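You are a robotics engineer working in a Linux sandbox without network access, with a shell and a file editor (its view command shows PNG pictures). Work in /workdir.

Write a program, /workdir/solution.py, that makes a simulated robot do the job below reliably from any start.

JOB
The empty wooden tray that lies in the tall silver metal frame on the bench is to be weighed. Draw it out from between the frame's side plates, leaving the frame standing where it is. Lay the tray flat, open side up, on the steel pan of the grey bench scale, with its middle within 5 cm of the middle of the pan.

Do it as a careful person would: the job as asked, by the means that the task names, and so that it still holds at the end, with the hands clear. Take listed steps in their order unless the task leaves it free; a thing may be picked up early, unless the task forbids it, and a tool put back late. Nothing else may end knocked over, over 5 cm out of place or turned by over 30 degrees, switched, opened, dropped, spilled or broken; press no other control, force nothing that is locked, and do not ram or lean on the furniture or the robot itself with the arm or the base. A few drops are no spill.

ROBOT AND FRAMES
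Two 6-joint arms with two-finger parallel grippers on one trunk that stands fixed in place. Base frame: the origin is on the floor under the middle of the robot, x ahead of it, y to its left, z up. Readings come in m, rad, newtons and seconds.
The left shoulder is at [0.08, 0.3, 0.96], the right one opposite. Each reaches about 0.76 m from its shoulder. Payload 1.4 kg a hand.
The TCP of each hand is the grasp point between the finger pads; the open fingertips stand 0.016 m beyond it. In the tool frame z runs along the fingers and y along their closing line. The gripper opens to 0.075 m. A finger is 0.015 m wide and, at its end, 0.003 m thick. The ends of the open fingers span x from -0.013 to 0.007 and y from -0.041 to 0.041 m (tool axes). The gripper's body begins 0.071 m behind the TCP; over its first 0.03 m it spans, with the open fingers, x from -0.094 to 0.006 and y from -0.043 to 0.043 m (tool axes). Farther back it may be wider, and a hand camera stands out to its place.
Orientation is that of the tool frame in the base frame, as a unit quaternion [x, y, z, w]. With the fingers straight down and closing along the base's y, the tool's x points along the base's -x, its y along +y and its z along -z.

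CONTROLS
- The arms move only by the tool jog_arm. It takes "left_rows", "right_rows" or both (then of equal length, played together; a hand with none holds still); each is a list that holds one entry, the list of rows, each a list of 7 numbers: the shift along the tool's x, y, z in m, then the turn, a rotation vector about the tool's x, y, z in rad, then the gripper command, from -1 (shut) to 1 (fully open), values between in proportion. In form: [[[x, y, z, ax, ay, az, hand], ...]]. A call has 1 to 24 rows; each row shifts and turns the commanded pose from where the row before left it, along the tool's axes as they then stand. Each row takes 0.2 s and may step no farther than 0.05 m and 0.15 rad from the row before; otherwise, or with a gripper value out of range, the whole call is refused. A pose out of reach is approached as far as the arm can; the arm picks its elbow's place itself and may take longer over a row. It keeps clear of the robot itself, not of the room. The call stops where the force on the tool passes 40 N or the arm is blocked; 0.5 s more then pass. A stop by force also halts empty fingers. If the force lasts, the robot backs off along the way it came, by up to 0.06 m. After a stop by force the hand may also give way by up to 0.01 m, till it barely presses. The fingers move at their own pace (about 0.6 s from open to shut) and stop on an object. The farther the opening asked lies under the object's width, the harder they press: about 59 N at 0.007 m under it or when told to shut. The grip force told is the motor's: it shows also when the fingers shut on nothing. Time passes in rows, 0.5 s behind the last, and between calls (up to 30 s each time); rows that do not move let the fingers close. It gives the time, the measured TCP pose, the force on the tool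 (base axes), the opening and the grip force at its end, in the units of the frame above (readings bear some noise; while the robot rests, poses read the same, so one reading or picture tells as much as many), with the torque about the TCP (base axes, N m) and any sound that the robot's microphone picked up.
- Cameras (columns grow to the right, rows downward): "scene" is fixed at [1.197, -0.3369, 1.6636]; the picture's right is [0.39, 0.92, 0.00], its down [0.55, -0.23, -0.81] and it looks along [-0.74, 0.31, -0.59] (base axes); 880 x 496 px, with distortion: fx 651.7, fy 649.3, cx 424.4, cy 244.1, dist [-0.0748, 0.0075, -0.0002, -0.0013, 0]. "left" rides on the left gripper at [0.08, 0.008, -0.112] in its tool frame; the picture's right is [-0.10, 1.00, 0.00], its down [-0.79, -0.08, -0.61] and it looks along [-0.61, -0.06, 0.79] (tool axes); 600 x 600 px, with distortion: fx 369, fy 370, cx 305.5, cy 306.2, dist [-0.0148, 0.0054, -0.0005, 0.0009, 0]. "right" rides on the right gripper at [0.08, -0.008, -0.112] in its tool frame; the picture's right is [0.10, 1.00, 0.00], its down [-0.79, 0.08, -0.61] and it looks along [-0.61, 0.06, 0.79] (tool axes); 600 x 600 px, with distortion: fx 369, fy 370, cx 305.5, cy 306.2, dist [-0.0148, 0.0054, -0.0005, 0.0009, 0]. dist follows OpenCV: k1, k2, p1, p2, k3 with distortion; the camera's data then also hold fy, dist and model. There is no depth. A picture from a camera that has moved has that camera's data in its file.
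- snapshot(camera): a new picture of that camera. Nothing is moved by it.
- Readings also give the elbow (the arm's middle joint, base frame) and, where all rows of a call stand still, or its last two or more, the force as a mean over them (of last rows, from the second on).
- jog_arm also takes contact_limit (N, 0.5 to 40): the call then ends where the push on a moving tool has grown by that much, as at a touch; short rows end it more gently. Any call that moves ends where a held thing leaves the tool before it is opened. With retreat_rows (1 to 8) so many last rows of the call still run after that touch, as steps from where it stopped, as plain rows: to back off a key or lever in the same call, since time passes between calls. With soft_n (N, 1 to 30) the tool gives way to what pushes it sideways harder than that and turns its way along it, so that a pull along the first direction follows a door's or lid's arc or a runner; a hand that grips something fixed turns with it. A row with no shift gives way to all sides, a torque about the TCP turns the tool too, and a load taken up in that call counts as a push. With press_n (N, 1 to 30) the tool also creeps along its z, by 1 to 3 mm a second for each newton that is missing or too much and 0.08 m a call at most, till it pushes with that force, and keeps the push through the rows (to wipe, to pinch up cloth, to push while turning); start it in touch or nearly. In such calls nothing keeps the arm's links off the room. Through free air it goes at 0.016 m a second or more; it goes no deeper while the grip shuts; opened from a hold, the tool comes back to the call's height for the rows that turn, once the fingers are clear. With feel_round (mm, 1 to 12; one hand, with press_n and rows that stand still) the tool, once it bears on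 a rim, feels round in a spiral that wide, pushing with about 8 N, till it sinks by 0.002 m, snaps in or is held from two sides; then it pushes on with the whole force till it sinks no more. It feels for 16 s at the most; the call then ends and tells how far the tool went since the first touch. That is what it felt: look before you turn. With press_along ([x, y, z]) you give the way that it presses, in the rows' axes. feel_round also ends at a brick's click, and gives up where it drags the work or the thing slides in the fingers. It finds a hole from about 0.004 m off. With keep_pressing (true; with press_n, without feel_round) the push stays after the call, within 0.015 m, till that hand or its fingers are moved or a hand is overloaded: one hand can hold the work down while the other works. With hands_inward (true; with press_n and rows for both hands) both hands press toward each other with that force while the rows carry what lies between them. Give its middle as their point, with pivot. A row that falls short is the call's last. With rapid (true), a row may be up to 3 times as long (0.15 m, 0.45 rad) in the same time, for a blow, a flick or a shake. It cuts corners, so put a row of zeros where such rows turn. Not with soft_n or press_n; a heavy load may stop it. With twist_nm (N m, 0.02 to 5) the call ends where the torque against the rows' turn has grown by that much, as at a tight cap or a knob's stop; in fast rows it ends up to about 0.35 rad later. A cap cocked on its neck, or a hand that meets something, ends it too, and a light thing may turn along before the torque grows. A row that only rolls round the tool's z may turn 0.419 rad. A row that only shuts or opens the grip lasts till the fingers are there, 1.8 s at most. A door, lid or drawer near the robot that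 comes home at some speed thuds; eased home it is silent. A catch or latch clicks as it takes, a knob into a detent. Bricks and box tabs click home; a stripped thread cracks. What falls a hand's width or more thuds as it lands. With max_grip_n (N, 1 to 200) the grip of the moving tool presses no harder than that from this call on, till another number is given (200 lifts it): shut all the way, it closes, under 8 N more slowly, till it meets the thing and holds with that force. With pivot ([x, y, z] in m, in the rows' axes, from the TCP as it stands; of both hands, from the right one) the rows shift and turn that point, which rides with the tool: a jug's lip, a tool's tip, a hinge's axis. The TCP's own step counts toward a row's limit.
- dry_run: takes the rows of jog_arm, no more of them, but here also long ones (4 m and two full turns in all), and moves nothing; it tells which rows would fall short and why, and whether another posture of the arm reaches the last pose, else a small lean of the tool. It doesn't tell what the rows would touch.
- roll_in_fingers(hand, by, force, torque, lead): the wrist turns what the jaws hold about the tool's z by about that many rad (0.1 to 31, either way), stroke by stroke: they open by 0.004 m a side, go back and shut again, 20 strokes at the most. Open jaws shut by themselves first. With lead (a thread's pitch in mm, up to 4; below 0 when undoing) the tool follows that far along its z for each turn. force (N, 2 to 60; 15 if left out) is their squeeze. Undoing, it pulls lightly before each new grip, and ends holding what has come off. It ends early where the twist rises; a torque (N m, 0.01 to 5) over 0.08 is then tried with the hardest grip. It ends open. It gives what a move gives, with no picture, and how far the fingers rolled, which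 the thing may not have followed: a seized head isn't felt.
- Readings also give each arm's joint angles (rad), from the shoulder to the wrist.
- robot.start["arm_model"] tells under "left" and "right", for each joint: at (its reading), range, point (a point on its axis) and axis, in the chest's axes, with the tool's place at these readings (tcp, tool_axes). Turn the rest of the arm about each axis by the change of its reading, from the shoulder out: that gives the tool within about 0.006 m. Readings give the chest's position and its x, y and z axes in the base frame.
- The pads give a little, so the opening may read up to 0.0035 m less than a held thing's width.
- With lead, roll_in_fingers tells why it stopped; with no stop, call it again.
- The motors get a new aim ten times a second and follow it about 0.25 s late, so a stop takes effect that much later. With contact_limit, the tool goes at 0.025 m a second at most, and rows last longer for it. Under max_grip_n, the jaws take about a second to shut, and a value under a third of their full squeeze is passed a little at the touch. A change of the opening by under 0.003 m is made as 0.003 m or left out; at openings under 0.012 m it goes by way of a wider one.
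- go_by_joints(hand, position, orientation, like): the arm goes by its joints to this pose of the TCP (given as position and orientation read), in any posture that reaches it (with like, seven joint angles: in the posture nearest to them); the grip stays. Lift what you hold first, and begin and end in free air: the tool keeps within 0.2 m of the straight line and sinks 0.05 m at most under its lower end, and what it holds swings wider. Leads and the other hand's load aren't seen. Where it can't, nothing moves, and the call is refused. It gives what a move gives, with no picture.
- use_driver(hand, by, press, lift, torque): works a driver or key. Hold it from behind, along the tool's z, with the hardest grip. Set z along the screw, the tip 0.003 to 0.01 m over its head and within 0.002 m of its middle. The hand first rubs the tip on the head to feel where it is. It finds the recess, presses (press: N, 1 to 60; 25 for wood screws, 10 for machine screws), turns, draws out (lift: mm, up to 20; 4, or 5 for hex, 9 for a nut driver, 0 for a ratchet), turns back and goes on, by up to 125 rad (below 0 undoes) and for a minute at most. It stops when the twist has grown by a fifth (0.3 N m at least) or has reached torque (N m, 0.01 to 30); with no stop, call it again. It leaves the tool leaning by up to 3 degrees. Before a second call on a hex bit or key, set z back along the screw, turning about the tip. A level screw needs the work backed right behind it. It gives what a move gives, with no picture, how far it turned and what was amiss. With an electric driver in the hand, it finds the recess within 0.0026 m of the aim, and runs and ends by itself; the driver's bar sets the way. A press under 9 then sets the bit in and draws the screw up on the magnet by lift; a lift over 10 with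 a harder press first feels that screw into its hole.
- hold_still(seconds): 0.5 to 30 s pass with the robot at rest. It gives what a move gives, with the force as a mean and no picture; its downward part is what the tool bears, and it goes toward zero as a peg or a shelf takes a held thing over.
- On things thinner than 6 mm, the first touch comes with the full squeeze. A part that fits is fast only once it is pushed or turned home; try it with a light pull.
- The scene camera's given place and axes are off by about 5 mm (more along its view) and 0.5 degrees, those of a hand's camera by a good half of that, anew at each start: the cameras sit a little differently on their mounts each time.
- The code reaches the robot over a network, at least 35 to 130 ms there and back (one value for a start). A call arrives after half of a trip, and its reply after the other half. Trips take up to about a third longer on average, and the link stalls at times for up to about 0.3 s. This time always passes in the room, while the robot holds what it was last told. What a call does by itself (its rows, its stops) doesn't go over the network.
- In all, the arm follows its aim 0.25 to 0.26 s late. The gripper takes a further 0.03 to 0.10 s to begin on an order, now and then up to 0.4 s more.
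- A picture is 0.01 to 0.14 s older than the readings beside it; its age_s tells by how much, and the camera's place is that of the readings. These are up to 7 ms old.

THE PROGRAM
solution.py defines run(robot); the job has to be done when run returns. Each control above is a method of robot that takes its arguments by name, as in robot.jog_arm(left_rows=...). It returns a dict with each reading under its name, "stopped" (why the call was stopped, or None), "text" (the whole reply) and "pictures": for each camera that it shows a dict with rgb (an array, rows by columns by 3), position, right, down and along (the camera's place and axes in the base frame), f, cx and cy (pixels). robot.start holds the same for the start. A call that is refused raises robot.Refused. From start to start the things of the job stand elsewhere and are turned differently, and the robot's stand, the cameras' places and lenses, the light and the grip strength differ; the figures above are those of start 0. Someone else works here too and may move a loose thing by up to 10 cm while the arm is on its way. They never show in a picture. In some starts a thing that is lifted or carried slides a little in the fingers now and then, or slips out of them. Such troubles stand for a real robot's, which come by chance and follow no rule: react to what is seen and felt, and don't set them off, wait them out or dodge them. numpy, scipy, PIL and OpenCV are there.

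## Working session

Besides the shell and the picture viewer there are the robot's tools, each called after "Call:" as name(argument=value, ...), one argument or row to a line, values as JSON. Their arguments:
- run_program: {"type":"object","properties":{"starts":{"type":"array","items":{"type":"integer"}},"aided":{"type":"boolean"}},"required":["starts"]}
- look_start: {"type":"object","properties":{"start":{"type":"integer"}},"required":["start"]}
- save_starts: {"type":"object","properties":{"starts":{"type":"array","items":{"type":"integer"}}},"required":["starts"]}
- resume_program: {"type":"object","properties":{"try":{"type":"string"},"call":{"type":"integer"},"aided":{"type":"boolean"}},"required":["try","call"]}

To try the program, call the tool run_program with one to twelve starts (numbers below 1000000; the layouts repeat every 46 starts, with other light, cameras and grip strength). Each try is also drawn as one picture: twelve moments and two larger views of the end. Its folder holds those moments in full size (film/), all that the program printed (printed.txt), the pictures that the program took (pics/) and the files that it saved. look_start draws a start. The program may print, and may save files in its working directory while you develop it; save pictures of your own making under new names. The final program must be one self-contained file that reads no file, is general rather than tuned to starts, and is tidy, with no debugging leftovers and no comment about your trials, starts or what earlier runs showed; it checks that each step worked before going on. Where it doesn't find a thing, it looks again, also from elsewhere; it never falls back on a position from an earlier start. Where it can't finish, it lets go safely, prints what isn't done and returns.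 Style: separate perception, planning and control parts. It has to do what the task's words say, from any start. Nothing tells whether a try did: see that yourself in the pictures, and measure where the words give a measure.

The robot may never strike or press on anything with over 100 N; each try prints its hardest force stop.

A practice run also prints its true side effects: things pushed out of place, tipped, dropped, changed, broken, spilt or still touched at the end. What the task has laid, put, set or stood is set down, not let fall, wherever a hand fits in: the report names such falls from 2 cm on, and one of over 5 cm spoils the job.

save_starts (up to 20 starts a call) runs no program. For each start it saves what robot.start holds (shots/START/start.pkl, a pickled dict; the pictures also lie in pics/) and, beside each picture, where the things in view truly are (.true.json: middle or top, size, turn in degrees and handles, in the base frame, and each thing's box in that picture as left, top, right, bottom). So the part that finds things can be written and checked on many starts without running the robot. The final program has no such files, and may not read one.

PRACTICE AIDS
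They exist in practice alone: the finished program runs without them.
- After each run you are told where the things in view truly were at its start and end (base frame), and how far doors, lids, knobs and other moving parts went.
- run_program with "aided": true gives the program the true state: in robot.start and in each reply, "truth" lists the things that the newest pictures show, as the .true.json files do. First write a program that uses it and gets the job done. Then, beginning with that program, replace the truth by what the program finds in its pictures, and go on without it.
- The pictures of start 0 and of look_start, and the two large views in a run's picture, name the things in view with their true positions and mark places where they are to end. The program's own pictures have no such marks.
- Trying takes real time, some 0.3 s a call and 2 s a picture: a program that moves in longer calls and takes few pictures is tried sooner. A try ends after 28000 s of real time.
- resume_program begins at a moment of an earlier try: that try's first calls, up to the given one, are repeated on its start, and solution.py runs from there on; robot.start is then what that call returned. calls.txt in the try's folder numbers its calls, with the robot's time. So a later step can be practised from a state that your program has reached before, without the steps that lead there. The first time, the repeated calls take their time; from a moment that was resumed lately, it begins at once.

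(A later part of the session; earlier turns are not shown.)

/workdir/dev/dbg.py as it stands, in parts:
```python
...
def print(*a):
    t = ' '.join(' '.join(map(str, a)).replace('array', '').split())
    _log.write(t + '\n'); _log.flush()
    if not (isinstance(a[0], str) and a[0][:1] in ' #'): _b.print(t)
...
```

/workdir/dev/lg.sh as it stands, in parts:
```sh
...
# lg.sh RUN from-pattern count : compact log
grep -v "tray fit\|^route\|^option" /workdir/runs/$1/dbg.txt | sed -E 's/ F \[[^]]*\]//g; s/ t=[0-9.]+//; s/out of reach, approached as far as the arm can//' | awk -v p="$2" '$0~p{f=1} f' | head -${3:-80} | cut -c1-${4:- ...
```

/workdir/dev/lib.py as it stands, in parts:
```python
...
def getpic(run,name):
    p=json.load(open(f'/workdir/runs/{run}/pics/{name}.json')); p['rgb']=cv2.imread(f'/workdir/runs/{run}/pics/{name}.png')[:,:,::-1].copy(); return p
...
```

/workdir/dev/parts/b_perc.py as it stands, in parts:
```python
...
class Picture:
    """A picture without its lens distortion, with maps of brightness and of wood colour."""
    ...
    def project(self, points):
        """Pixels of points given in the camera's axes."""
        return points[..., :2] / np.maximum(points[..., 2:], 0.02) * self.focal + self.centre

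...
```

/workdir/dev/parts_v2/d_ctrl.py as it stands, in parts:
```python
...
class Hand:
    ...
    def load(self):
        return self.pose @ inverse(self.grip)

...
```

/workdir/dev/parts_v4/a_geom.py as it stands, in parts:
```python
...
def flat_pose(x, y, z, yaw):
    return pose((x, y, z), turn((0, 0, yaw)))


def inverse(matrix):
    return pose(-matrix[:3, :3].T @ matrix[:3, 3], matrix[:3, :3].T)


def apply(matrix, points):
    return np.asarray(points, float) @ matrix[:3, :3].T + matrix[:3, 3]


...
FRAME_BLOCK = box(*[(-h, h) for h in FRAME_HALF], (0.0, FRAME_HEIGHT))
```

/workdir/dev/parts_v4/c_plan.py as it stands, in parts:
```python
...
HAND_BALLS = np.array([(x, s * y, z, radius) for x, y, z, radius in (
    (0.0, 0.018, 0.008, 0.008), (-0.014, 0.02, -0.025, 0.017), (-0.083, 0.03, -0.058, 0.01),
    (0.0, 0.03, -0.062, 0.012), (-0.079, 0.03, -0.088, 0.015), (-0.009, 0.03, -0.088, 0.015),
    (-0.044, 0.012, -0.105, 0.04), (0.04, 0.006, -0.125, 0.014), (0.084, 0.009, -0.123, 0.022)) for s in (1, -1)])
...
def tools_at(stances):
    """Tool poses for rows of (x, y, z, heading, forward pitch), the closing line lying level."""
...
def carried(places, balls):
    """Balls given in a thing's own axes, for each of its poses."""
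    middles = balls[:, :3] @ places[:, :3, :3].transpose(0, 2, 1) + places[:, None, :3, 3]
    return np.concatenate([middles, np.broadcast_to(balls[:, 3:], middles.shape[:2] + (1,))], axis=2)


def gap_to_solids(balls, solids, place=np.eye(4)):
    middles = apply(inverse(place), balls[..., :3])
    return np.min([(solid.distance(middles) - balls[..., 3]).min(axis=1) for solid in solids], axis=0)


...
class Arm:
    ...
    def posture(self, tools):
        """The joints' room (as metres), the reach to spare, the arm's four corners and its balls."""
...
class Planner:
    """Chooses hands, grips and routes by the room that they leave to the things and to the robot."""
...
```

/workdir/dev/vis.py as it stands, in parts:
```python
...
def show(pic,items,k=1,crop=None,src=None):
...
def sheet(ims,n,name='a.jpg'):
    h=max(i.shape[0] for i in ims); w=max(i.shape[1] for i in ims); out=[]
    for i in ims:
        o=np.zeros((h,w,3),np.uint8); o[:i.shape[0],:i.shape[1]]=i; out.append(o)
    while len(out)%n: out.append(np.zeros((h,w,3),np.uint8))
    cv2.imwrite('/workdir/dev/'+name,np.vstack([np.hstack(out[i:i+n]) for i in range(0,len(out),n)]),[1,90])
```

Call:
run_program(
  starts=[46,55,56,57,60,62,63,65,69,70,72,78],
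)

```text
start 46: the program ran to its end; ended at 188 s after 86 calls; force stops 0; side effects: none; picture: runs/029_start46/film.png
truly, at the start (base frame, m): empty wooden tray middle [0.507, 0.07, 0.897], turned -90.0 degrees; bench scale pan top [0.567, 0.4, 0.985], turned -90.0 degrees; bench scale tare button middle [0.373, 0.34, 0.944], slid to -0.0 (shut 0.0, open 0.002); bench scale middle [0.547, 0.4, 1.06], turned -90.0 degrees; metal frame middle [0.507, 0.07, 1.045], turned -90.0 degrees; brass cartridge middle [0.569, -0.41, 0.893], turned 3.0 degrees; brass cartridge middle [0.591, -0.41, 0.893], turned 3.0 degrees; brass cartridge middle [0.612, -0.41, 0.893], turned 3.0 degrees; brass cartridge middle [0.634, -0.41, 0.893], turned 3.0 degrees; brass cartridge middle [0.569, -0.21, 0.893], turned 3.0 degrees; brass cartridge middle [0.655, -0.41, 0.893], turned 3.0 degrees
truly, at the end (base frame, m): empty wooden tray middle [0.57, 0.384, 0.998], turned -90.0 degrees; bench scale pan top [0.567, 0.4, 0.985], turned -90.0 degrees; bench scale tare button middle [0.373, 0.34, 0.944], slid to -0.0 (shut 0.0, open 0.002); bench scale middle [0.547, 0.4, 1.06], turned -90.0 degrees; brass cartridge middle [0.569, -0.41, 0.893], turned 3.0 degrees; brass cartridge middle [0.591, -0.41, 0.893], turned 3.0 degrees; brass cartridge middle [0.612, -0.41, 0.893], turned 3.0 degrees
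truly, parts that move: bench scale tare button slides from 0 (shut) to 2 (open) mm: -0 at the start, -0 to -0 on the way, -0 at the end; right bench drawer slides from 0 (shut) to 360 (open) mm: 0 at the start, 0 to 0 on the way, 0 at the end
Done: the tray lies on the pan.

start 55: the program ran to its end; ended at 189 s after 88 calls; force stops 0; side effects: none; picture: runs/029_start55/film.png
truly, at the start (base frame, m): empty wooden tray middle [0.675, -0.13, 0.897], turned -90.0 degrees; bench scale pan top [0.735, 0.2, 0.985], turned -90.0 degrees; right bench drawer middle [0.499, -0.3, 0.752], slid to 0.0 (shut 0.0, open 0.36); bench scale tare button middle [0.541, 0.14, 0.944], slid to -0.0 (shut 0.0, open 0.002); left bench drawer middle [0.499, 0.6, 0.752], slid to 0.0 (shut 0.0, open 0.36); bench scale middle [0.715, 0.2, 1.06], turned -90.0 degrees; brass cartridge middle [0.737, -0.41, 0.893], turned 3.0 degrees
truly, at the end (base frame, m): empty wooden tray middle [0.732, 0.192, 0.998], turned -40.0 degrees; bench scale pan top [0.735, 0.2, 0.985], turned -90.0 degrees
truly, parts that move: right bench drawer slides from 0 (shut) to 360 (open) mm: 0 at the start, 0 to 0 on the way, 0 at the end; bench scale tare button slides from 0 (shut) to 2 (open) mm: -0 at the start, -0 to -0 on the way, -0 at the end; left bench drawer slides from 0 (shut) to 360 (open) mm: 0 at the start, 0 to 0 on the way, 0 at the end
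Done: the tray lies on the pan.

start 56: the program ran to its end; ended at 178 s after 83 calls; force stops 0; side effects: none; picture: runs/029_start56/film.png
truly, at the start (base frame, m): empty wooden tray middle [0.46, -0.08, 0.897], turned -90.0 degrees; bench scale pan top [0.516, 0.25, 0.979], turned -90.0 degrees; brass cartridge middle [0.522, -0.36, 0.893], turned 3.0 degrees; right bench drawer middle [0.499, -0.25, 0.752], slid to 0.0 (shut 0.0, open 0.36); brass cartridge middle [0.544, -0.36, 0.893], turned 3.0 degrees; brass cartridge middle [0.565, -0.36, 0.893], turned 3.0 degrees; brass cartridge middle [0.587, -0.36, 0.893], turned 3.0 degrees; bench scale tare button middle [0.324, 0.19, 0.931], slid to -0.0 (shut 0.0, open 0.002); brass cartridge middle [0.608, -0.36, 0.893], turned 3.0 degrees; part-filled wooden tray middle [0.63, -0.36, 0.893], turned -90.0 degrees; brass cartridge middle [0.544, -0.56, 0.893], turned 3.0 degrees; brass cartridge middle [0.522, -0.56, 0.893], turned 3.0 degrees; bench scale middle [0.493, 0.25, 1.054], turned -90.0 degrees; metal frame middle [0.46, -0.08, 1.045], turned -90.0 degrees; brass cartridge middle [0.587, -0.56, 0.893], turned 3.0 degrees; brass cartridge middle [0.63, -0.56, 0.893], turned 3.0 degrees
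truly, at the end (base frame, m): empty wooden tray middle [0.514, 0.246, 0.993], turned -79.0 degrees; bench scale pan top [0.516, 0.25, 0.979], turned -90.0 degrees; brass cartridge middle [0.522, -0.56, 0.893], turned 3.0 degrees; brass cartridge middle [0.544, -0.56, 0.893], turned 3.0 degrees; bench scale tare button middle [0.324, 0.19, 0.931], slid to -0.0 (shut 0.0, open 0.002); brass cartridge middle [0.522, -0.36, 0.893], turned 3.0 degrees; brass cartridge middle [0.565, -0.56, 0.893], turned 3.0 degrees; brass cartridge middle [0.587, -0.56, 0.893], turned 3.0 degrees; bench scale middle [0.493, 0.25, 1.054], turned -90.0 degrees; brass cartridge middle [0.544, -0.36, 0.893], turned 3.0 degrees; brass cartridge middle [0.565, -0.36, 0.893], turned 3.0 degrees; brass cartridge middle [0.608, -0.56, 0.893], turned 3.0 degrees; brass cartridge middle [0.63, -0.56, 0.893], turned 3.0 degrees; brass cartridge middle [0.587, -0.36, 0.893], turned 3.0 degrees; full wooden tray middle [0.63, -0.56, 0.893], turned -90.0 degrees; brass cartridge middle [0.608, -0.36, 0.893], turned 3.0 degrees
truly, parts that move: right bench drawer slides from 0 (shut) to 360 (open) mm: 0 at the start, 0 to 0 on the way, 0 at the end; bench scale tare button slides from 0 (shut) to 2 (open) mm: -0 at the start, -0 to -0 on the way, -0 at the end; left bench drawer slides from 0 (shut) to 360 (open) mm: 0 at the start, 0 to 0 on the way, 0 at the end
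Done: the tray lies on the pan.

start 57: the program ran to its end; ended at 201 s after 97 calls; force stops 0; side effects: none; picture: runs/029_start57/film.png
truly, at the start (base frame, m): empty wooden tray middle [0.479, -0.13, 0.897], turned -90.0 degrees; bench scale pan top [0.539, 0.2, 0.985], turned -90.0 degrees; bench scale tare button middle [0.345, 0.14, 0.944], slid to -0.0 (shut 0.0, open 0.002); bench scale middle [0.519, 0.2, 1.06], turned -90.0 degrees; brass cartridge middle [0.541, -0.41, 0.893], turned 3.0 degrees; brass cartridge middle [0.563, -0.41, 0.893], turned 3.0 degrees; brass cartridge middle [0.541, -0.61, 0.893], turned 3.0 degrees; brass cartridge middle [0.563, -0.61, 0.893], turned 3.0 degrees; brass cartridge middle [0.584, -0.41, 0.893], turned 3.0 degrees; right bench drawer middle [0.449, -0.3, 0.752], slid to 0.0 (shut 0.0, open 0.36); brass cartridge middle [0.606, -0.41, 0.893], turned 3.0 degrees; brass cartridge middle [0.584, -0.61, 0.893], turned 3.0 degrees; brass cartridge middle [0.606, -0.61, 0.893], turned 3.0 degrees; brass cartridge middle [0.627, -0.41, 0.893], turned 3.0 degrees; metal frame middle [0.479, -0.13, 1.045], turned -90.0 degrees; left bench drawer middle [0.449, 0.6, 0.752], slid to 0.0 (shut 0.0, open 0.36)
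truly, at the end (base frame, m): empty wooden tray middle [0.54, 0.195, 0.998], turned -91.0 degrees; bench scale pan top [0.539, 0.2, 0.985], turned -90.0 degrees; brass cartridge middle [0.541, -0.61, 0.893], turned 3.0 degrees; brass cartridge middle [0.541, -0.41, 0.893], turned 3.0 degrees; brass cartridge middle [0.563, -0.61, 0.893], turned 3.0 degrees; brass cartridge middle [0.563, -0.41, 0.893], turned 3.0 degrees; brass cartridge middle [0.584, -0.61, 0.893], turned 3.0 degrees; brass cartridge middle [0.584, -0.41, 0.893], turned 3.0 degrees; brass cartridge middle [0.606, -0.61, 0.893], turned 3.0 degrees; bench scale tare button middle [0.345, 0.14, 0.944], slid to -0.0 (shut 0.0, open 0.002); brass cartridge middle [0.606, -0.41, 0.893], turned 3.0 degrees; brass cartridge middle [0.627, -0.61, 0.893], turned 3.0 degrees; brass cartridge middle [0.627, -0.41, 0.893], turned 3.0 degrees; right bench drawer middle [0.449, -0.3, 0.752], slid to 0.0 (shut 0.0, open 0.36)
truly, parts that move: bench scale tare button slides from 0 (shut) to 2 (open) mm: -0 at the start, -0 to -0 on the way, -0 at the end; right bench drawer slides from 0 (shut) to 360 (open) mm: 0 at the start, 0 to 0 on the way, 0 at the end; left bench drawer slides from 0 (shut) to 360 (open) mm: 0 at the start, 0 to 0 on the way, 0 at the end
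Done: the tray lies on the pan.

start 60: the program ran to its end; ended at 246 s after 98 calls; force stops 0; side effects: none; picture: runs/029_start60/film.png
truly, at the start (base frame, m): empty wooden tray middle [0.503, 0.02, 0.897], turned -90.0 degrees; bench scale pan top [0.563, 0.35, 0.985], turned -90.0 degrees; bench scale tare button middle [0.369, 0.29, 0.944], slid to -0.0 (shut 0.0, open 0.002); brass cartridge middle [0.565, -0.26, 0.893], turned 3.0 degrees; right bench drawer middle [0.499, -0.15, 0.752], slid to 0.0 (shut 0.0, open 0.36); brass cartridge middle [0.587, -0.26, 0.893], turned 3.0 degrees; brass cartridge middle [0.608, -0.26, 0.893], turned 3.0 degrees; brass cartridge middle [0.587, -0.46, 0.893], turned 3.0 degrees; brass cartridge middle [0.565, -0.46, 0.893], turned 3.0 degrees; brass cartridge middle [0.63, -0.26, 0.893], turned 3.0 degrees; brass cartridge middle [0.651, -0.26, 0.893], turned 3.0 degrees; bench scale middle [0.543, 0.35, 1.06], turned -90.0 degrees; brass cartridge middle [0.608, -0.46, 0.893], turned 3.0 degrees; brass cartridge middle [0.63, -0.46, 0.893], turned 3.0 degrees; part-filled wooden tray middle [0.673, -0.26, 0.893], turned -90.0 degrees; brass cartridge middle [0.695, -0.26, 0.893], turned 3.0 degrees
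truly, at the end (base frame, m): empty wooden tray middle [0.56, 0.34, 0.998], turned -90.0 degrees; bench scale pan top [0.563, 0.35, 0.985], turned -90.0 degrees; bench scale tare button middle [0.369, 0.29, 0.944], slid to -0.0 (shut 0.0, open 0.002); brass cartridge middle [0.565, -0.46, 0.893], turned 3.0 degrees; bench scale middle [0.543, 0.35, 1.06], turned -90.0 degrees; brass cartridge middle [0.587, -0.46, 0.893], turned 3.0 degrees; brass cartridge middle [0.608, -0.46, 0.893], turned 3.0 degrees; brass cartridge middle [0.63, -0.46, 0.893], turned 3.0 degrees; brass cartridge middle [0.565, -0.26, 0.893], turned 3.0 degrees; brass cartridge middle [0.651, -0.46, 0.893], turned 3.0 degrees
truly, parts that move: bench scale tare button slides from 0 (shut) to 2 (open) mm: -0 at the start, -0 to -0 on the way, -0 at the end; right bench drawer slides from 0 (shut) to 360 (open) mm: 0 at the start, 0 to 0 on the way, 0 at the end
Setback: a move stopped in row 5 (right hand): the arm was blocked (forearm on something outside); the commanded pose is now the measured one.
Done: the tray lies on the pan.

start 62: the program ran to its end; ended at 187 s after 87 calls; force stops 0; side effects: none; picture: runs/029_start62/film.png
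truly, at the start (base frame, m): empty wooden tray middle [0.63, -0.034, 0.897], turned -90.0 degrees; bench scale pan top [0.69, 0.296, 0.985], turned -90.0 degrees; bench scale tare button middle [0.496, 0.236, 0.944], slid to -0.0 (shut 0.0, open 0.002); right bench drawer middle [0.499, -0.15, 0.752], slid to 0.0 (shut 0.0, open 0.36); bench scale middle [0.67, 0.296, 1.06], turned -90.0 degrees
truly, at the end (base frame, m): empty wooden tray middle [0.692, 0.278, 0.998], turned -88.0 degrees; bench scale pan top [0.69, 0.296, 0.985], turned -90.0 degrees; bench scale tare button middle [0.496, 0.236, 0.944], slid to -0.0 (shut 0.0, open 0.002)
truly, parts that move: bench scale tare button slides from 0 (shut) to 2 (open) mm: -0 at the start, -0 to -0 on the way, -0 at the end; right bench drawer slides from 0 (shut) to 360 (open) mm: 0 at the start, 0 to 0 on the way, 0 at the end
Done: the tray lies on the pan.

start 63: the program ran to its end; ended at 274 s after 121 calls; force stops 0; side effects: none; picture: runs/029_start63/film.png
truly, at the start (base frame, m): empty wooden tray middle [0.495, 0.02, 0.897], turned -90.0 degrees; bench scale pan top [0.555, 0.35, 0.985], turned -90.0 degrees; bench scale tare button middle [0.361, 0.29, 0.944], slid to -0.0 (shut 0.0, open 0.002); brass cartridge middle [0.557, -0.26, 0.893], turned 3.0 degrees; right bench drawer middle [0.499, -0.15, 0.752], slid to 0.0 (shut 0.0, open 0.36); brass cartridge middle [0.579, -0.26, 0.893], turned 3.0 degrees; brass cartridge middle [0.6, -0.26, 0.893], turned 3.0 degrees; brass cartridge middle [0.579, -0.46, 0.893], turned 3.0 degrees; brass cartridge middle [0.557, -0.46, 0.893], turned 3.0 degrees; brass cartridge middle [0.622, -0.26, 0.893],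 turned 3.0 degrees; brass cartridge middle [0.643, -0.26, 0.893], turned 3.0 degrees; brass cartridge middle [0.6, -0.46, 0.893], turned 3.0 degrees; brass cartridge middle [0.622, -0.46, 0.893], turned 3.0 degrees; bench scale middle [0.535, 0.35, 1.06], turned -90.0 degrees; part-filled wooden tray middle [0.665, -0.26, 0.893], turned -90.0 degrees; brass cartridge middle [0.643, -0.46, 0.893], turned 3.0 degrees
truly, at the end (base frame, m): empty wooden tray middle [0.559, 0.353, 0.998], turned -90.0 degrees; bench scale pan top [0.555, 0.35, 0.985], turned -90.0 degrees; bench scale tare button middle [0.361, 0.29, 0.944], slid to -0.0 (shut 0.0, open 0.002); brass cartridge middle [0.557, -0.46, 0.893], turned 3.0 degrees; bench scale middle [0.535, 0.35, 1.06], turned -90.0 degrees; brass cartridge middle [0.579, -0.46, 0.893], turned 3.0 degrees; brass cartridge middle [0.6, -0.46, 0.893], turned 3.0 degrees; brass cartridge middle [0.622, -0.46, 0.893], turned 3.0 degrees; brass cartridge middle [0.557, -0.26, 0.893], turned 3.0 degrees; brass cartridge middle [0.643, -0.46, 0.893], turned 3.0 degrees
truly, parts that move: bench scale tare button slides from 0 (shut) to 2 (open) mm: -0 at the start, -0 to -0 on the way, -0 at the end; right bench drawer slides from 0 (shut) to 360 (open) mm: 0 at the start, 0 to 0 on the way, 0 at the end
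Setback: the fingers did not close on the tray's wall alone.
Done: the tray lies on the pan.

start 65: the program ran to its end; ended at 200 s after 97 calls; force stops 0; side effects: none; picture: runs/029_start65/film.png
truly, at the start (base frame, m): empty wooden tray middle [0.494, 0.12, 0.897], turned -90.0 degrees; bench scale pan top [0.554, 0.45, 0.985], turned -90.0 degrees; bench scale tare button middle [0.36, 0.39, 0.944], slid to -0.0 (shut 0.0, open 0.002); brass cartridge middle [0.556, -0.36, 0.893], turned 3.0 degrees; brass cartridge middle [0.578, -0.36, 0.893], turned 3.0 degrees; brass cartridge middle [0.556, -0.16, 0.893], turned 3.0 degrees; brass cartridge middle [0.599, -0.36, 0.893], turned 3.0 degrees; brass cartridge middle [0.578, -0.16, 0.893], turned 3.0 degrees; brass cartridge middle [0.621, -0.36, 0.893], turned 3.0 degrees; brass cartridge middle [0.599, -0.16, 0.893], turned 3.0 degrees; bench scale middle [0.534, 0.45, 1.06], turned -90.0 degrees; brass cartridge middle [0.642, -0.36, 0.893], turned 3.0 degrees; right bench drawer middle [0.499, -0.05, 0.752], slid to 0.0 (shut 0.0, open 0.36); brass cartridge middle [0.621, -0.16, 0.893], turned 3.0 degrees; brass cartridge middle [0.642, -0.16, 0.893], turned 3.0 degrees; brass cartridge middle [0.664, -0.36, 0.893], turned 3.0 degrees
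truly, at the end (base frame, m): empty wooden tray middle [0.546, 0.446, 0.998], turned -88.0 degrees; bench scale pan top [0.554, 0.45, 0.985], turned -90.0 degrees; bench scale middle [0.534, 0.45, 1.06], turned -90.0 degrees; brass cartridge middle [0.556, -0.36, 0.893], turned 3.0 degrees; brass cartridge middle [0.578, -0.36, 0.893], turned 3.0 degrees; brass cartridge middle [0.599, -0.36, 0.893], turned 3.0 degrees; brass cartridge middle [0.621, -0.36, 0.893], turned 3.0 degrees
truly, parts that move: bench scale tare button slides from 0 (shut) to 2 (open) mm: -0 at the start, -0 to -0 on the way, -0 at the end; right bench drawer slides from 0 (shut) to 360 (open) mm: 0 at the start, 0 to 0 on the way, 0 at the end
Done: the tray lies on the pan.

start 69: the program ran to its end; ended at 218 s after 102 calls; force stops 0; side effects: none; picture: runs/029_start69/film.png
truly, at the start (base frame, m): empty wooden tray middle [0.68, -0.276, 0.897], turned -90.0 degrees; bench scale pan top [0.74, 0.054, 0.985], turned -90.0 degrees; left bench drawer middle [0.549, 0.4, 0.752], slid to 0.0 (shut 0.0, open 0.36); right bench drawer middle [0.549, -0.5, 0.752], slid to 0.0 (shut 0.0, open 0.36); bench scale tare button middle [0.546, -0.006, 0.944], slid to -0.0 (shut 0.0, open 0.002); metal frame middle [0.68, -0.276, 1.045], turned -90.0 degrees
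truly, at the end (base frame, m): empty wooden tray middle [0.73, 0.048, 0.998], turned -39.0 degrees; bench scale pan top [0.74, 0.054, 0.985], turned -90.0 degrees; right bench drawer middle [0.549, -0.5, 0.752], slid to 0.0 (shut 0.0, open 0.36)
truly, parts that move: left bench drawer slides from 0 (shut) to 360 (open) mm: 0 at the start, 0 to 0 on the way, 0 at the end; right bench drawer slides from 0 (shut) to 360 (open) mm: 0 at the start, 0 to 0 on the way, 0 at the end; bench scale tare button slides from 0 (shut) to 2 (open) mm: -0 at the start, -0 to -0 on the way, -0 at the end
Done: the tray lies on the pan.

start 70: the program ran to its end; ended at 205 s after 96 calls; force stops 0; side effects: none; picture: runs/029_start70/film.png
truly, at the start (base frame, m): empty wooden tray middle [0.665, -0.18, 0.897], turned -90.0 degrees; right bench drawer middle [0.499, -0.35, 0.752], slid to 0.0 (shut 0.0, open 0.36); bench scale tare button middle [0.531, 0.09, 0.944], slid to -0.0 (shut 0.0, open 0.002); left bench drawer middle [0.499, 0.55, 0.752], slid to 0.0 (shut 0.0, open 0.36); metal frame middle [0.665, -0.18, 1.045], turned -90.0 degrees; bench scale middle [0.705, 0.15, 1.06], turned -90.0 degrees
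truly, at the end (base frame, m): empty wooden tray middle [0.725, 0.15, 0.998], turned -49.0 degrees; right bench drawer middle [0.499, -0.35, 0.752], slid to 0.0 (shut 0.0, open 0.36)
truly, parts that move: right bench drawer slides from 0 (shut) to 360 (open) mm: 0 at the start, 0 to 0 on the way, 0 at the end; bench scale tare button slides from 0 (shut) to 2 (open) mm: -0 at the start, -0 to -0 on the way, -0 at the end; left bench drawer slides from 0 (shut) to 360 (open) mm: 0 at the start, 0 to 0 on the way, 0 at the end
Done: the tray lies on the pan.

start 72: the program ran to its end; ended at 180 s after 85 calls; force stops 0; side effects: none; picture: runs/029_start72/film.png
truly, at the start (base frame, m): empty wooden tray middle [0.463, -0.08, 0.897], turned -90.0 degrees; bench scale pan top [0.523, 0.25, 0.985], turned -90.0 degrees; bench scale tare button middle [0.329, 0.19, 0.944], slid to -0.0 (shut 0.0, open 0.002); bench scale middle [0.503, 0.25, 1.06], turned -90.0 degrees; brass cartridge middle [0.525, -0.36, 0.893], turned 3.0 degrees; brass cartridge middle [0.525, -0.56, 0.893], turned 3.0 degrees; brass cartridge middle [0.547, -0.56, 0.893], turned 3.0 degrees; brass cartridge middle [0.547, -0.36, 0.893], turned 3.0 degrees; brass cartridge middle [0.568, -0.36, 0.893], turned 3.0 degrees; brass cartridge middle [0.568, -0.56, 0.893], turned 3.0 degrees; brass cartridge middle [0.59, -0.36, 0.893], turned 3.0 degrees; brass cartridge middle [0.611, -0.36, 0.893], turned 3.0 degrees; right bench drawer middle [0.449, -0.25, 0.752], slid to 0.0 (shut 0.0, open 0.36); metal frame middle [0.463, -0.08, 1.045], turned -90.0 degrees; part-filled wooden tray middle [0.633, -0.36, 0.893], turned -90.0 degrees; full wooden tray middle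 [0.633, -0.56, 0.893], turned -90.0 degrees
truly, at the end (base frame, m): empty wooden tray middle [0.505, 0.242, 0.998], turned -73.0 degrees; bench scale pan top [0.523, 0.25, 0.985], turned -90.0 degrees; brass cartridge middle [0.525, -0.56, 0.893], turned 3.0 degrees; brass cartridge middle [0.547, -0.56, 0.893], turned 3.0 degrees; brass cartridge middle [0.525, -0.36, 0.893], turned 3.0 degrees; brass cartridge middle [0.568, -0.56, 0.893], turned 3.0 degrees; bench scale tare button middle [0.329, 0.19, 0.944], slid to -0.0 (shut 0.0, open 0.002); brass cartridge middle [0.59, -0.56, 0.893], turned 3.0 degrees; brass cartridge middle [0.547, -0.36, 0.893], turned 3.0 degrees; brass cartridge middle [0.568, -0.36, 0.893], turned 3.0 degrees; brass cartridge middle [0.611, -0.56, 0.893], turned 3.0 degrees; bench scale middle [0.503, 0.25, 1.06], turned -90.0 degrees; brass cartridge middle [0.59, -0.36, 0.893], turned 3.0 degrees; brass cartridge middle [0.633, -0.56, 0.893], turned 3.0 degrees; brass cartridge middle [0.611, -0.36, 0.893], turned 3.0 degrees; full wooden tray middle [0.633, -0.56, 0.893], turned -90.0 degrees
truly, parts that move: bench scale tare button slides from 0 (shut) to 2 (open) mm: -0 at the start, -0 to -0 on the way, -0 at the end; right bench drawer slides from 0 (shut) to 360 (open) mm: 0 at the start, 0 to 0 on the way, 0 at the end; left bench drawer slides from 0 (shut) to 360 (open) mm: 0 at the start, 0 to 0 on the way, 0 at the end
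Done: the tray lies on the pan.

start 78: the program ran to its end; ended at 207 s after 95 calls; force stops 0; side effects: none; picture: runs/029_start78/film.png
truly, at the start (base frame, m): empty wooden tray middle [0.658, -0.03, 0.897], turned -90.0 degrees; bench scale pan top [0.718, 0.3, 0.985], turned -90.0 degrees; right bench drawer middle [0.649, -0.2, 0.752], slid to 0.0 (shut 0.0, open 0.36); brass cartridge middle [0.72, -0.31, 0.893], turned 3.0 degrees; bench scale middle [0.698, 0.3, 1.06], turned -90.0 degrees; brass cartridge middle [0.742, -0.31, 0.893], turned 3.0 degrees; brass cartridge middle [0.763, -0.31, 0.893], turned 3.0 degrees; brass cartridge middle [0.785, -0.31, 0.893], turned 3.0 degrees; brass cartridge middle [0.742, -0.51, 0.893], turned 3.0 degrees; brass cartridge middle [0.72, -0.51, 0.893], turned 3.0 degrees; brass cartridge middle [0.806, -0.31, 0.893], turned 3.0 degrees; part-filled wooden tray middle [0.828, -0.31, 0.893], turned -90.0 degrees; metal frame middle [0.658, -0.03, 1.045], turned -90.0 degrees
truly, at the end (base frame, m): empty wooden tray middle [0.726, 0.298, 0.998], turned -88.0 degrees; bench scale pan top [0.718, 0.3, 0.985], turned -90.0 degrees
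truly, parts that move: right bench drawer slides from 0 (shut) to 360 (open) mm: 0 at the start, 0 to 0 on the way, 0 at the end; bench scale tare button slides from 0 (shut) to 2 (open) mm: -0 at the start, -0 to -0 on the way, -0 at the end; left bench drawer slides from 0 (shut) to 360 (open) mm: 0 at the start, 0 to 0 on the way, 0 at the end
Done: the tray lies on the pan.
```

```bash
cd /workdir/dev; grep -v "tray fit\|^option" ../runs/029_start60/dbg.txt | sed -E 's/ t=[0-9.]+//' | awk '/^plan/{f=1} f' | grep -B22 -A14 '^Setback' | cut -c1-220; grep '^plan\|^option' ../runs/029_start60/dbg.txt | cut -c1-220
```

```text
plan [('right', ([-0.122, -0.05 , 0.01 , 1.571, 0.855])), ('left', ([-0.052, 0.07 , 0.011, -0. , 0.663]))]
route 0.033
#11 r6 [ 0.28 -0.419 1.052 -0.281 0.547] F [ 2 -2 4] o 0.0333 0
#12 r6 [ 0.311 -0.311 1.031 0.355 0.649] F [ 1 -2 2] o 0.0333 0
#13 r6 [ 0.342 -0.205 1.004 0.96 0.74 ] F [-5 0 -4] o 0.0333 0
#14 r6 [ 0.378 -0.1 0.992 1.575 0.858] F [-5 0 -3] o 0.0333 0
#15 snap scene
frame moved by [-0.2 0. -0.1]
scale moved by [-0.2 -0.1 0.1]
tray moved by [-1.3 -1. 0. ]
#16 snap right
sight 0.94 76 [0.505 0.038 0.9 ] [ 0.7 -1.1 -0.5] [ 5.4 15.8 2.5]
#17 r5 [ 0.38 -0.023 0.953 1.578 0.879] F [3 1 0] o 0.0333 0 stopped in row 5 (right hand): the arm was blocked (forearm on something outside); the commanded pose is now the measured one
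Setback: a move stopped in row 5 (right hand): the arm was blocked (forearm on something outside); the commanded pose is now the measured one.
route 0.012
#18 r4 [ 0.321 -0.083 0.979 1.144 0.882] F [5 1 2] o 0.0333 0
#19 r7 [ 0.293 -0.24 1.02 0.461 0.65 ] F [1 1 0] o 0.0333 0
#20 r7 [ 0.269 -0.378 1.057 -0.28 0.577] F [-2 2 -6] o 0.0333 0
#21 r6 [ 0.247 -0.522 1.071 -0.872 0.438] F [-2 4 -5] o 0.0333 0
#22 snap scene
tray from pan [-0.059 -0.334 -0.088]
plan [('right', ([-0.097, -0.07 , 0.009, -0. , 0.96 ])), ('left', ([-0.052, 0.07 , 0.012, -0. , 0.436]))]
route 0.059
#23 r5 [ 0.267 -0.403 1.05 -0.665 0.555] F [ 1 -3 4] o 0.0333 0
#24 r5 [ 0.286 -0.286 1.031 -0.437 0.691] F [-1 0 1] o 0.0333 0
#25 r5 [ 0.306 -0.167 1.005 -0.22 0.798] F [-2 -4 -3] o 0.0333 0
#26 r5 [ 0.328 -0.049 0.987 -0.004 0.932] F [-2 -7 -3] o 0.0333 0
#27 snap scene
option 5.63 0.84 0.02 [('left', ([-0.1 , 0.07, 0.01, -0. , 0.86])), ('right', ([-0.12, -0.05, 0.01, 1.57, 0.86]))] [-0.087 -0.104 0.013] 0.0
option 5.72 0.63 0.022 [('right', ([-0.12, -0.05, 0.01, 1.57, 0.86])), ('left', ([-0.05, 0.07, 0.01, -0. , 0.66]))] [-0.087 -0.104 0.013] 0.0
option 5.8 0.78 0.018 [('right', ([-0.1 , -0.07, 0.01, -0. , 0.96])), ('left', ([-0.05, 0.07, 0.01, -0. , 0.44]))] [-0.068 -0.08 0.013] 0.35
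plan [('right', ([-0.122, -0.05 , 0.01 , 1.571, 0.855])), ('left', ([-0.052, 0.07 , 0.011, -0. , 0.663]))]
option 5.63 1.0 0.014 [('left', ([-0.1 , 0.07, 0.01, -0. , 0.86])), ('right', ([-0.12, -0.05, 0.01, 1.57, 0.86]))] [-0.087 -0.104 0.013] 0.0
option 5.82 0.78 0.015 [('right', ([-0.1 , -0.07, 0.01, -0. , 0.96])), ('left', ([-0.05, 0.07, 0.01, -0. , 0.44]))] [-0.068 -0.08 0.013] 0.35
option 5.83 0.82 0.017 [('right', ([-0.12, -0.05, 0.01, 1.57, 0.86])), ('left', ([-0.1 , 0.07, 0.01, -0. , 0.66]))] [-0.087 -0.104 0.013] 0.0
plan [('right', ([-0.097, -0.07 , 0.009, -0. , 0.96 ])), ('left', ([-0.052, 0.07 , 0.012, -0. , 0.436]))]
```

```bash
cd /workdir/dev; grep -v "tray fit\|^option" ../runs/029_start63/dbg.txt | sed -E 's/ t=[0-9.]+//' | grep -B24 -A6 '^Setback' | cut -c1-200;  grep '^plan' ../runs/029_start63/dbg.txt | cut -c1-220
```

```text
route 0.036
#11 r5 [ 0.268 -0.441 1.052 -0.397 0.591] F [ 1 -3 5] o 0.0342 0
#12 r6 [ 0.302 -0.324 1.03 0.275 0.712] F [ 1 -2 3] o 0.0342 0
#13 r6 [ 0.336 -0.213 1.004 0.958 0.818] F [-4 -1 -4] o 0.0342 0
#14 r6 [ 0.375 -0.093 0.993 1.566 0.857] F [-7 -1 -3] o 0.0342 0
#15 snap scene
frame moved by [ 0.1 -0.1 0.1]
scale moved by [ 0. 0.1 -0. ]
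tray moved by [ 0.1 -1.3 0. ]
#16 snap right
sight 0.92 73 [0.492 0.028 0.879] [-0.7 2.2 -0.7] [ -5.2 0. -18.5]
#17 r5 [ 0.372 -0.027 0.938 1.567 0.86 ] F [ 1 -1 3] o 0.0342 0
#18 r1 [ 0.373 -0.029 0.932 1.557 0.844] F [-1 -1 2] o 0.0342 0
#19 snap right
sight 0.81 60 [0.497 0.028 0.899] [-0.1 0.2 0.1] [ 0.4 -0.2 1.5]
#20 r4 [ 0.386 -0.021 0.909 1.536 0.873] F [ 1 -4 6] o 0.0342 0
#21 r2 [ 0.38 -0.02 0.901 1.54 0.848] F [-4 -7 4] o 0.0342 1
#22 snap right
sight 0.76 56 [0.494 0.028 0.898] [-0.6 0.6 0. ] [-2.6 -0.1 0.3]
#23 r2 [ 0.372 -0.016 0.9 1.553 0.839] F [-4 -6 2] o 0.0342 1
#24 r1 [ 0.371 -0.016 0.9 1.56 0.834] F [-5 -6 4] o 0.0342 0
#25 snap right
sight 0.65 46 [0.497 0.027 0.898] [-1.3 0.2 -0.5] [ 0. -1.1 1. ]
#26 r4 [ 0.372 -0.016 0.901 1.564 0.836] F [-2 -7 6] o 0.0294 57
Setback: the fingers did not close on the tray's wall alone.
#27 r4 [ 0.37 -0.016 0.901 1.569 0.833] F [-4 -6 3] o 0.0334 0
#28 r5 [ 0.346 -0.028 0.914 1.57 0.766] F [-1 -4 -4] o 0.0334 0
#29 r5 [ 0.37 -0.015 0.947 1.576 0.832] F [ 1 0 -3] o 0.0334 0
route 0.011
#30 r4 [ 0.331 -0.087 0.998 1.289 0.931] F [2 1 0] o 0.0334 0
#31 r5 [ 0.296 -0.216 1.006 0.746 0.758] F [1 1 0] o 0.0334 0
plan [('right', ([-0.122, -0.05 , 0.01 , 1.571, 0.855])), ('left', ([-0.052, 0.07 , 0.011, -0. , 0.663]))]
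plan [('left', ([-0.102, 0.07 , 0.01 , -0. , 0.855])), ('right', ([-0.122, -0.05 , 0.01 , 1.571, 0.855]))]
```

```bash
cd /workdir/runs; ls 029_start60/film 029_start60/pics | grep -v json | tr '\n' ' '; echo; ls 029_start63/film 029_start63/pics | grep -v json | tr '\n' ' '; sed -n 14,19p 029_start60/calls.txt;  sed -n 22,29p 029_start63/calls.txt
```

```text
029_start60/film: 00_0s.png 01_24s.png 02_62s.png 03_81s.png 04_118s.png 05_135s.png 06_153s.png 07_171s.png 08_187s.png 09_211s.png 10_230s.png 11_246s.png  029_start60/pics: 000_left.png 000_right.png 000_scene.png 012_scene.png 019_scene.png 020_right.png 029_scene.png 035_scene.png 036_right.png 040_right.png 042_right.png 046_scene.png 048_scene.png 050_scene.png 058_left.png 060_left.png 064_left.png 067_scene.png 069_scene.png 071_scene.png 078_scene.png 081_scene.png 083_scene.png 091_scene.png 093_scene.png 114_scene.png 
029_start63/film: 00_0s.png 01_26s.png 02_63s.png 03_82s.png 04_126s.png 05_147s.png 06_167s.png 07_182s.png 08_209s.png 09_224s.png 10_257s.png 11_274s.png  029_start63/pics: 000_left.png 000_right.png 000_scene.png 013_scene.png 020_scene.png 021_right.png 025_right.png 029_right.png 032_right.png 044_scene.png 050_scene.png 051_left.png 054_left.png 057_left.png 061_scene.png 063_scene.png 065_scene.png 072_right.png 075_right.png 077_right.png 081_scene.png 083_scene.png 085_scene.png 091_scene.png 097_scene.png 101_scene.png 106_scene.png 108_scene.png 114_scene.png 117_scene.png 140_scene.png 14 61.5 s jog_arm
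15 61.6 s snapshot
16 70.1 s snapshot
17 72.6 s jog_arm
18 75.2 s jog_arm
19 77.2 s jog_arm
22 77.2 s snapshot
23 78.9 s jog_arm
24 79.7 s jog_arm
25 79.8 s snapshot
26 82.1 s jog_arm
27 83.6 s jog_arm
28 85.2 s jog_arm
29 86.8 s jog_arm
```

View /workdir/runs/029_start63/film.png

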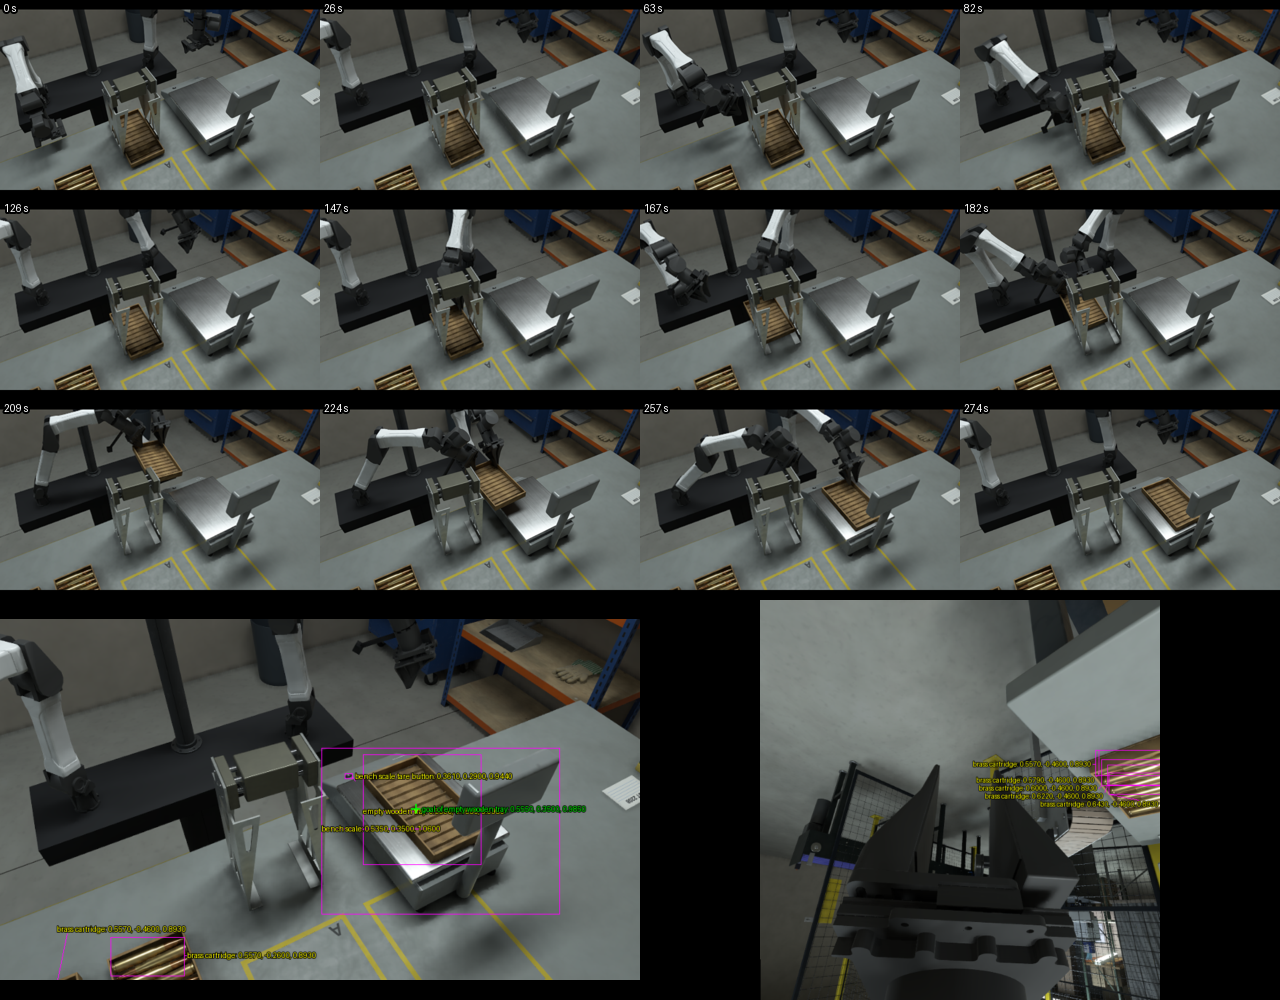

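```bash
cd /workdir/runs; python3 - <<'E'
import cv2,numpy as np
a=cv2.imread('029_start63/film/03_82s.png'); print(a.shape)
h,w=a.shape[:2]; a=a[int(h*.1):int(h*.8),int(w*.1):int(w*.6)]; a=cv2.resize(a,None,fx=600/a.shape[0],fy=600/a.shape[0],interpolation=cv2.INTER_CUBIC)
b=cv2.imread('029_start63/pics/032_right.png')
g=lambda x:(255*(x/255.)**0.6).astype(np.uint8)
cv2.imwrite('/workdir/dev/a.jpg',np.hstack([g(a),g(b)]))
E
```

```text
(400, 640, 3)
```

View /workdir/dev/a.jpg

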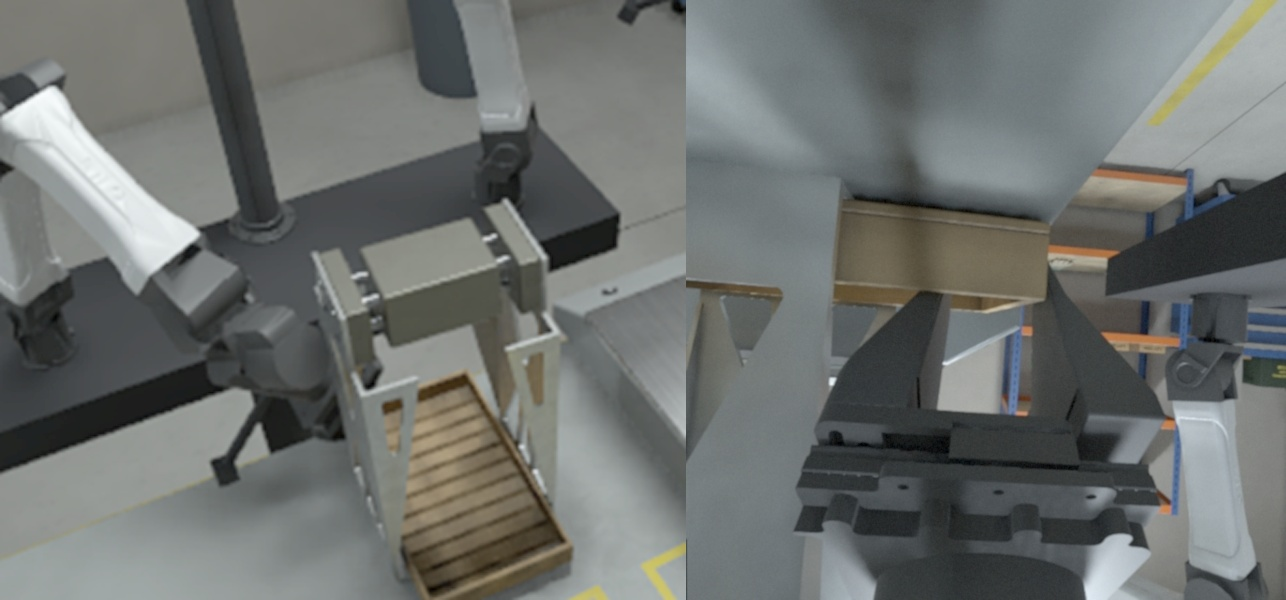

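```bash
cd /workdir/dev; export OMP_NUM_THREADS=1; cat > t17.py <<'E'
from vis import *
ims=[]
for run,s,name,stance,tray in (('029_start63',63,'020_scene',[0.375,-0.093,0.993,1.566,0.857],(0.495,0.02)),('029_start60',60,'019_scene',[0.378,-0.1,0.992,1.575,0.858],(0.503,0.02))):
    st=L.load(s); P=Planner(st); pic=Picture(L.getpic(run,name)); t=tools_at(stance)
    arm=P.arms['right']; pl,re,co,ab=arm.posture(t); hb=carried(t,HAND_BALLS)
    fr=flat_pose(*tray,0.88,0)
    for nm,ss in (('far',stance),('blocked',[0.38,-0.023,0.953,1.578,0.879]),('grasp',[tray[0]-.1225,-0.03,0.908,1.571,0.855])):
        tt=tools_at(ss); a=arm.posture(tt)[3]; h=carried(tt,HAND_BALLS)
        print(s,nm,'arm',np.array([gap_to_solids(a[:,k:k+1],[FRAME_BLOCK],fr)[0] for k in range(6)]).round(3),'hand',gap_to_solids(h,[FRAME_BLOCK],fr).round(3), a[0,3:,:3].round(3).tolist())
    c=pic.project(apply(inverse(pic.pose),ab[0,4,:3])).astype(int); crop=(max(c[0]-110,0),max(c[1]-90,0),c[0]+130,c[1]+130); k=3
    im=show(pic,[],k,crop); im=(255*(im/255.)**0.6).astype(np.uint8)
    for b,col in [(b,(0,255,0)) for b in ab[0]]+[(b,(0,200,255)) for b in hb[0]]:
        q=apply(inverse(pic.pose),b[:3]); u=(pic.project(q)+.5-crop[:2])*k
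        cv2.circle(im,tuple(int(v) for v in u),int(b[3]/q[2]*pic.focal[0]*k),col,1,cv2.LINE_AA)
    ims.append(im)
print(arm.lengths,arm.wrist)
sheet(ims,2)
E
python3 t17.py
```

```text
63 far arm [0.267 0.203 0.129 0.092 0.077 0.099] hand [0.014] [[0.349, -0.199, 1.204], [0.405, -0.179, 1.148], [0.344, -0.201, 1.123]]
63 blocked arm [0.245 0.189 0.117 0.036 0.006 0.036] hand [-0.003] [[0.348, -0.141, 1.157], [0.407, -0.108, 1.11], [0.354, -0.138, 1.076]]
63 grasp arm [0.24  0.188 0.12  0.043 0.01  0.043] hand [0.004] [[0.341, -0.144, 1.115], [0.399, -0.112, 1.067], [0.346, -0.141, 1.033]]
60 far arm [0.271 0.207 0.133 0.098 0.085 0.105] hand [0.019] [[0.355, -0.205, 1.204], [0.41, -0.187, 1.146], [0.347, -0.207, 1.123]]
60 blocked arm [0.253 0.197 0.125 0.044 0.006 0.043] hand [0.005] [[0.348, -0.141, 1.157], [0.407, -0.108, 1.111], [0.354, -0.138, 1.076]]
60 grasp arm [0.242 0.189 0.121 0.043 0.01  0.043] hand [0.004] [[0.349, -0.144, 1.115], [0.408, -0.112, 1.067], [0.354, -0.141, 1.034]]
[0.02   0.264  0.2523 0.074 ] [-0.044  -0.0001 -0.1664]
```

View /workdir/dev/a.jpg

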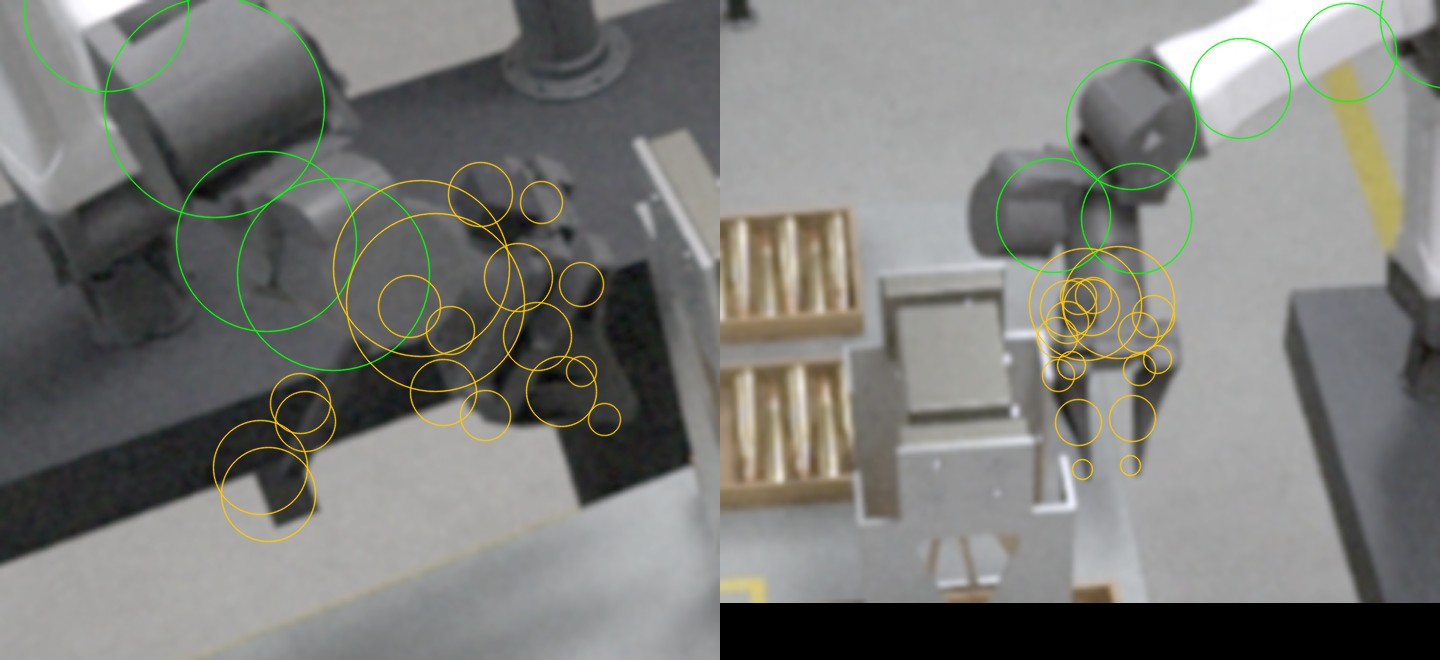

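```bash
cd /workdir/dev; export OMP_NUM_THREADS=1; cat t5.py; grep -n "0.035 \* axes\|FRAME_BLOCK\], layout.frame" parts/c_plan.py
```

```text
from vis import *
import sys,builtins
names='play reach upper mast stand bench tL tR frame pan post'.split()
verbose='-v' in sys.argv; args=[a for a in sys.argv[1:] if a!='-v']
import vis
if not verbose: vis.print=lambda *a:None
for s in (map(int,args) if args else range(34)):
    tr,pan,_=L.truth(s); P=Planner(L.load(s))
    lay=Layout(pose([*tr[:2],.88]),pose(pan),pose(tr+[0,0,.0005]))
    t0=time.time(); G=P.choose(lay); dt=time.time()-t0
    if G is None: print(s,tr,'NONE'); continue
    nm=[side[0]+'.'+n for side in G for n in names]+['apart']
    way=pickup_way(lay)
    r1=P.laden_room(G,subdivided(way[1:],4),lay,False).min(0)
    down,leaving=P.landing(G,lay); goal=hovering(down); spot=inverse(lay.scale)@down
    R=P.laden_route(G,{},way[-1],goal,lay)
    f=lambda r:' '.join(f'{n}:{v*1e3:.0f}' for n,v in zip(nm,r) if v<0.02 and n[2:] not in('bench',) and not(n[2:]=='frame' and v>.012))
    r3=P.laden_room(G,subdivided([way[-1]]+R.poses,8),lay).min(0)
    fin=''
    if leaving:
        G1={k:v for k,v in G.items() if k not in leaving}; d1=inverse(lay.scale)@P.landing(G1,lay._replace(tray=goal))[0]; fin=f'{leaving[0][0]} off, then {(d1[:2,3]*1e3).round()} {np.degrees(yaw_of(d1)):.0f}'
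    print(s,tr[:2],*[f"{side[0]}({g[0]*100:.0f},{g[1]*100:.0f} h{np.degrees(g[3]):.0f} p{np.degrees(g[4]):.0f})" for side,X in G.items() for g in [stance_of(X)]],'yaw',round(np.degrees(yaw_of(spot))),(spot[:2,3]*1e3).round(),fin,'| pull',f(r1),'| route %.2f'%R.cost,f(r3),'%.0fs'%dt,flush=True)
142:                   wrist + 0.035 * axes[:, 4], wrist - 0.035 * axes[:, 4]]
250:        beside_frame = gap_to_solids(carried(self.places, TRAY_BALLS), [FRAME_BLOCK], layout.frame)
316:            gaps.append(gap_to_solids(loose, [FRAME_BLOCK], layout.frame))
405:                  for solids, where in (([FRAME_BLOCK], layout.frame), (SCALE, layout.scale))]
```

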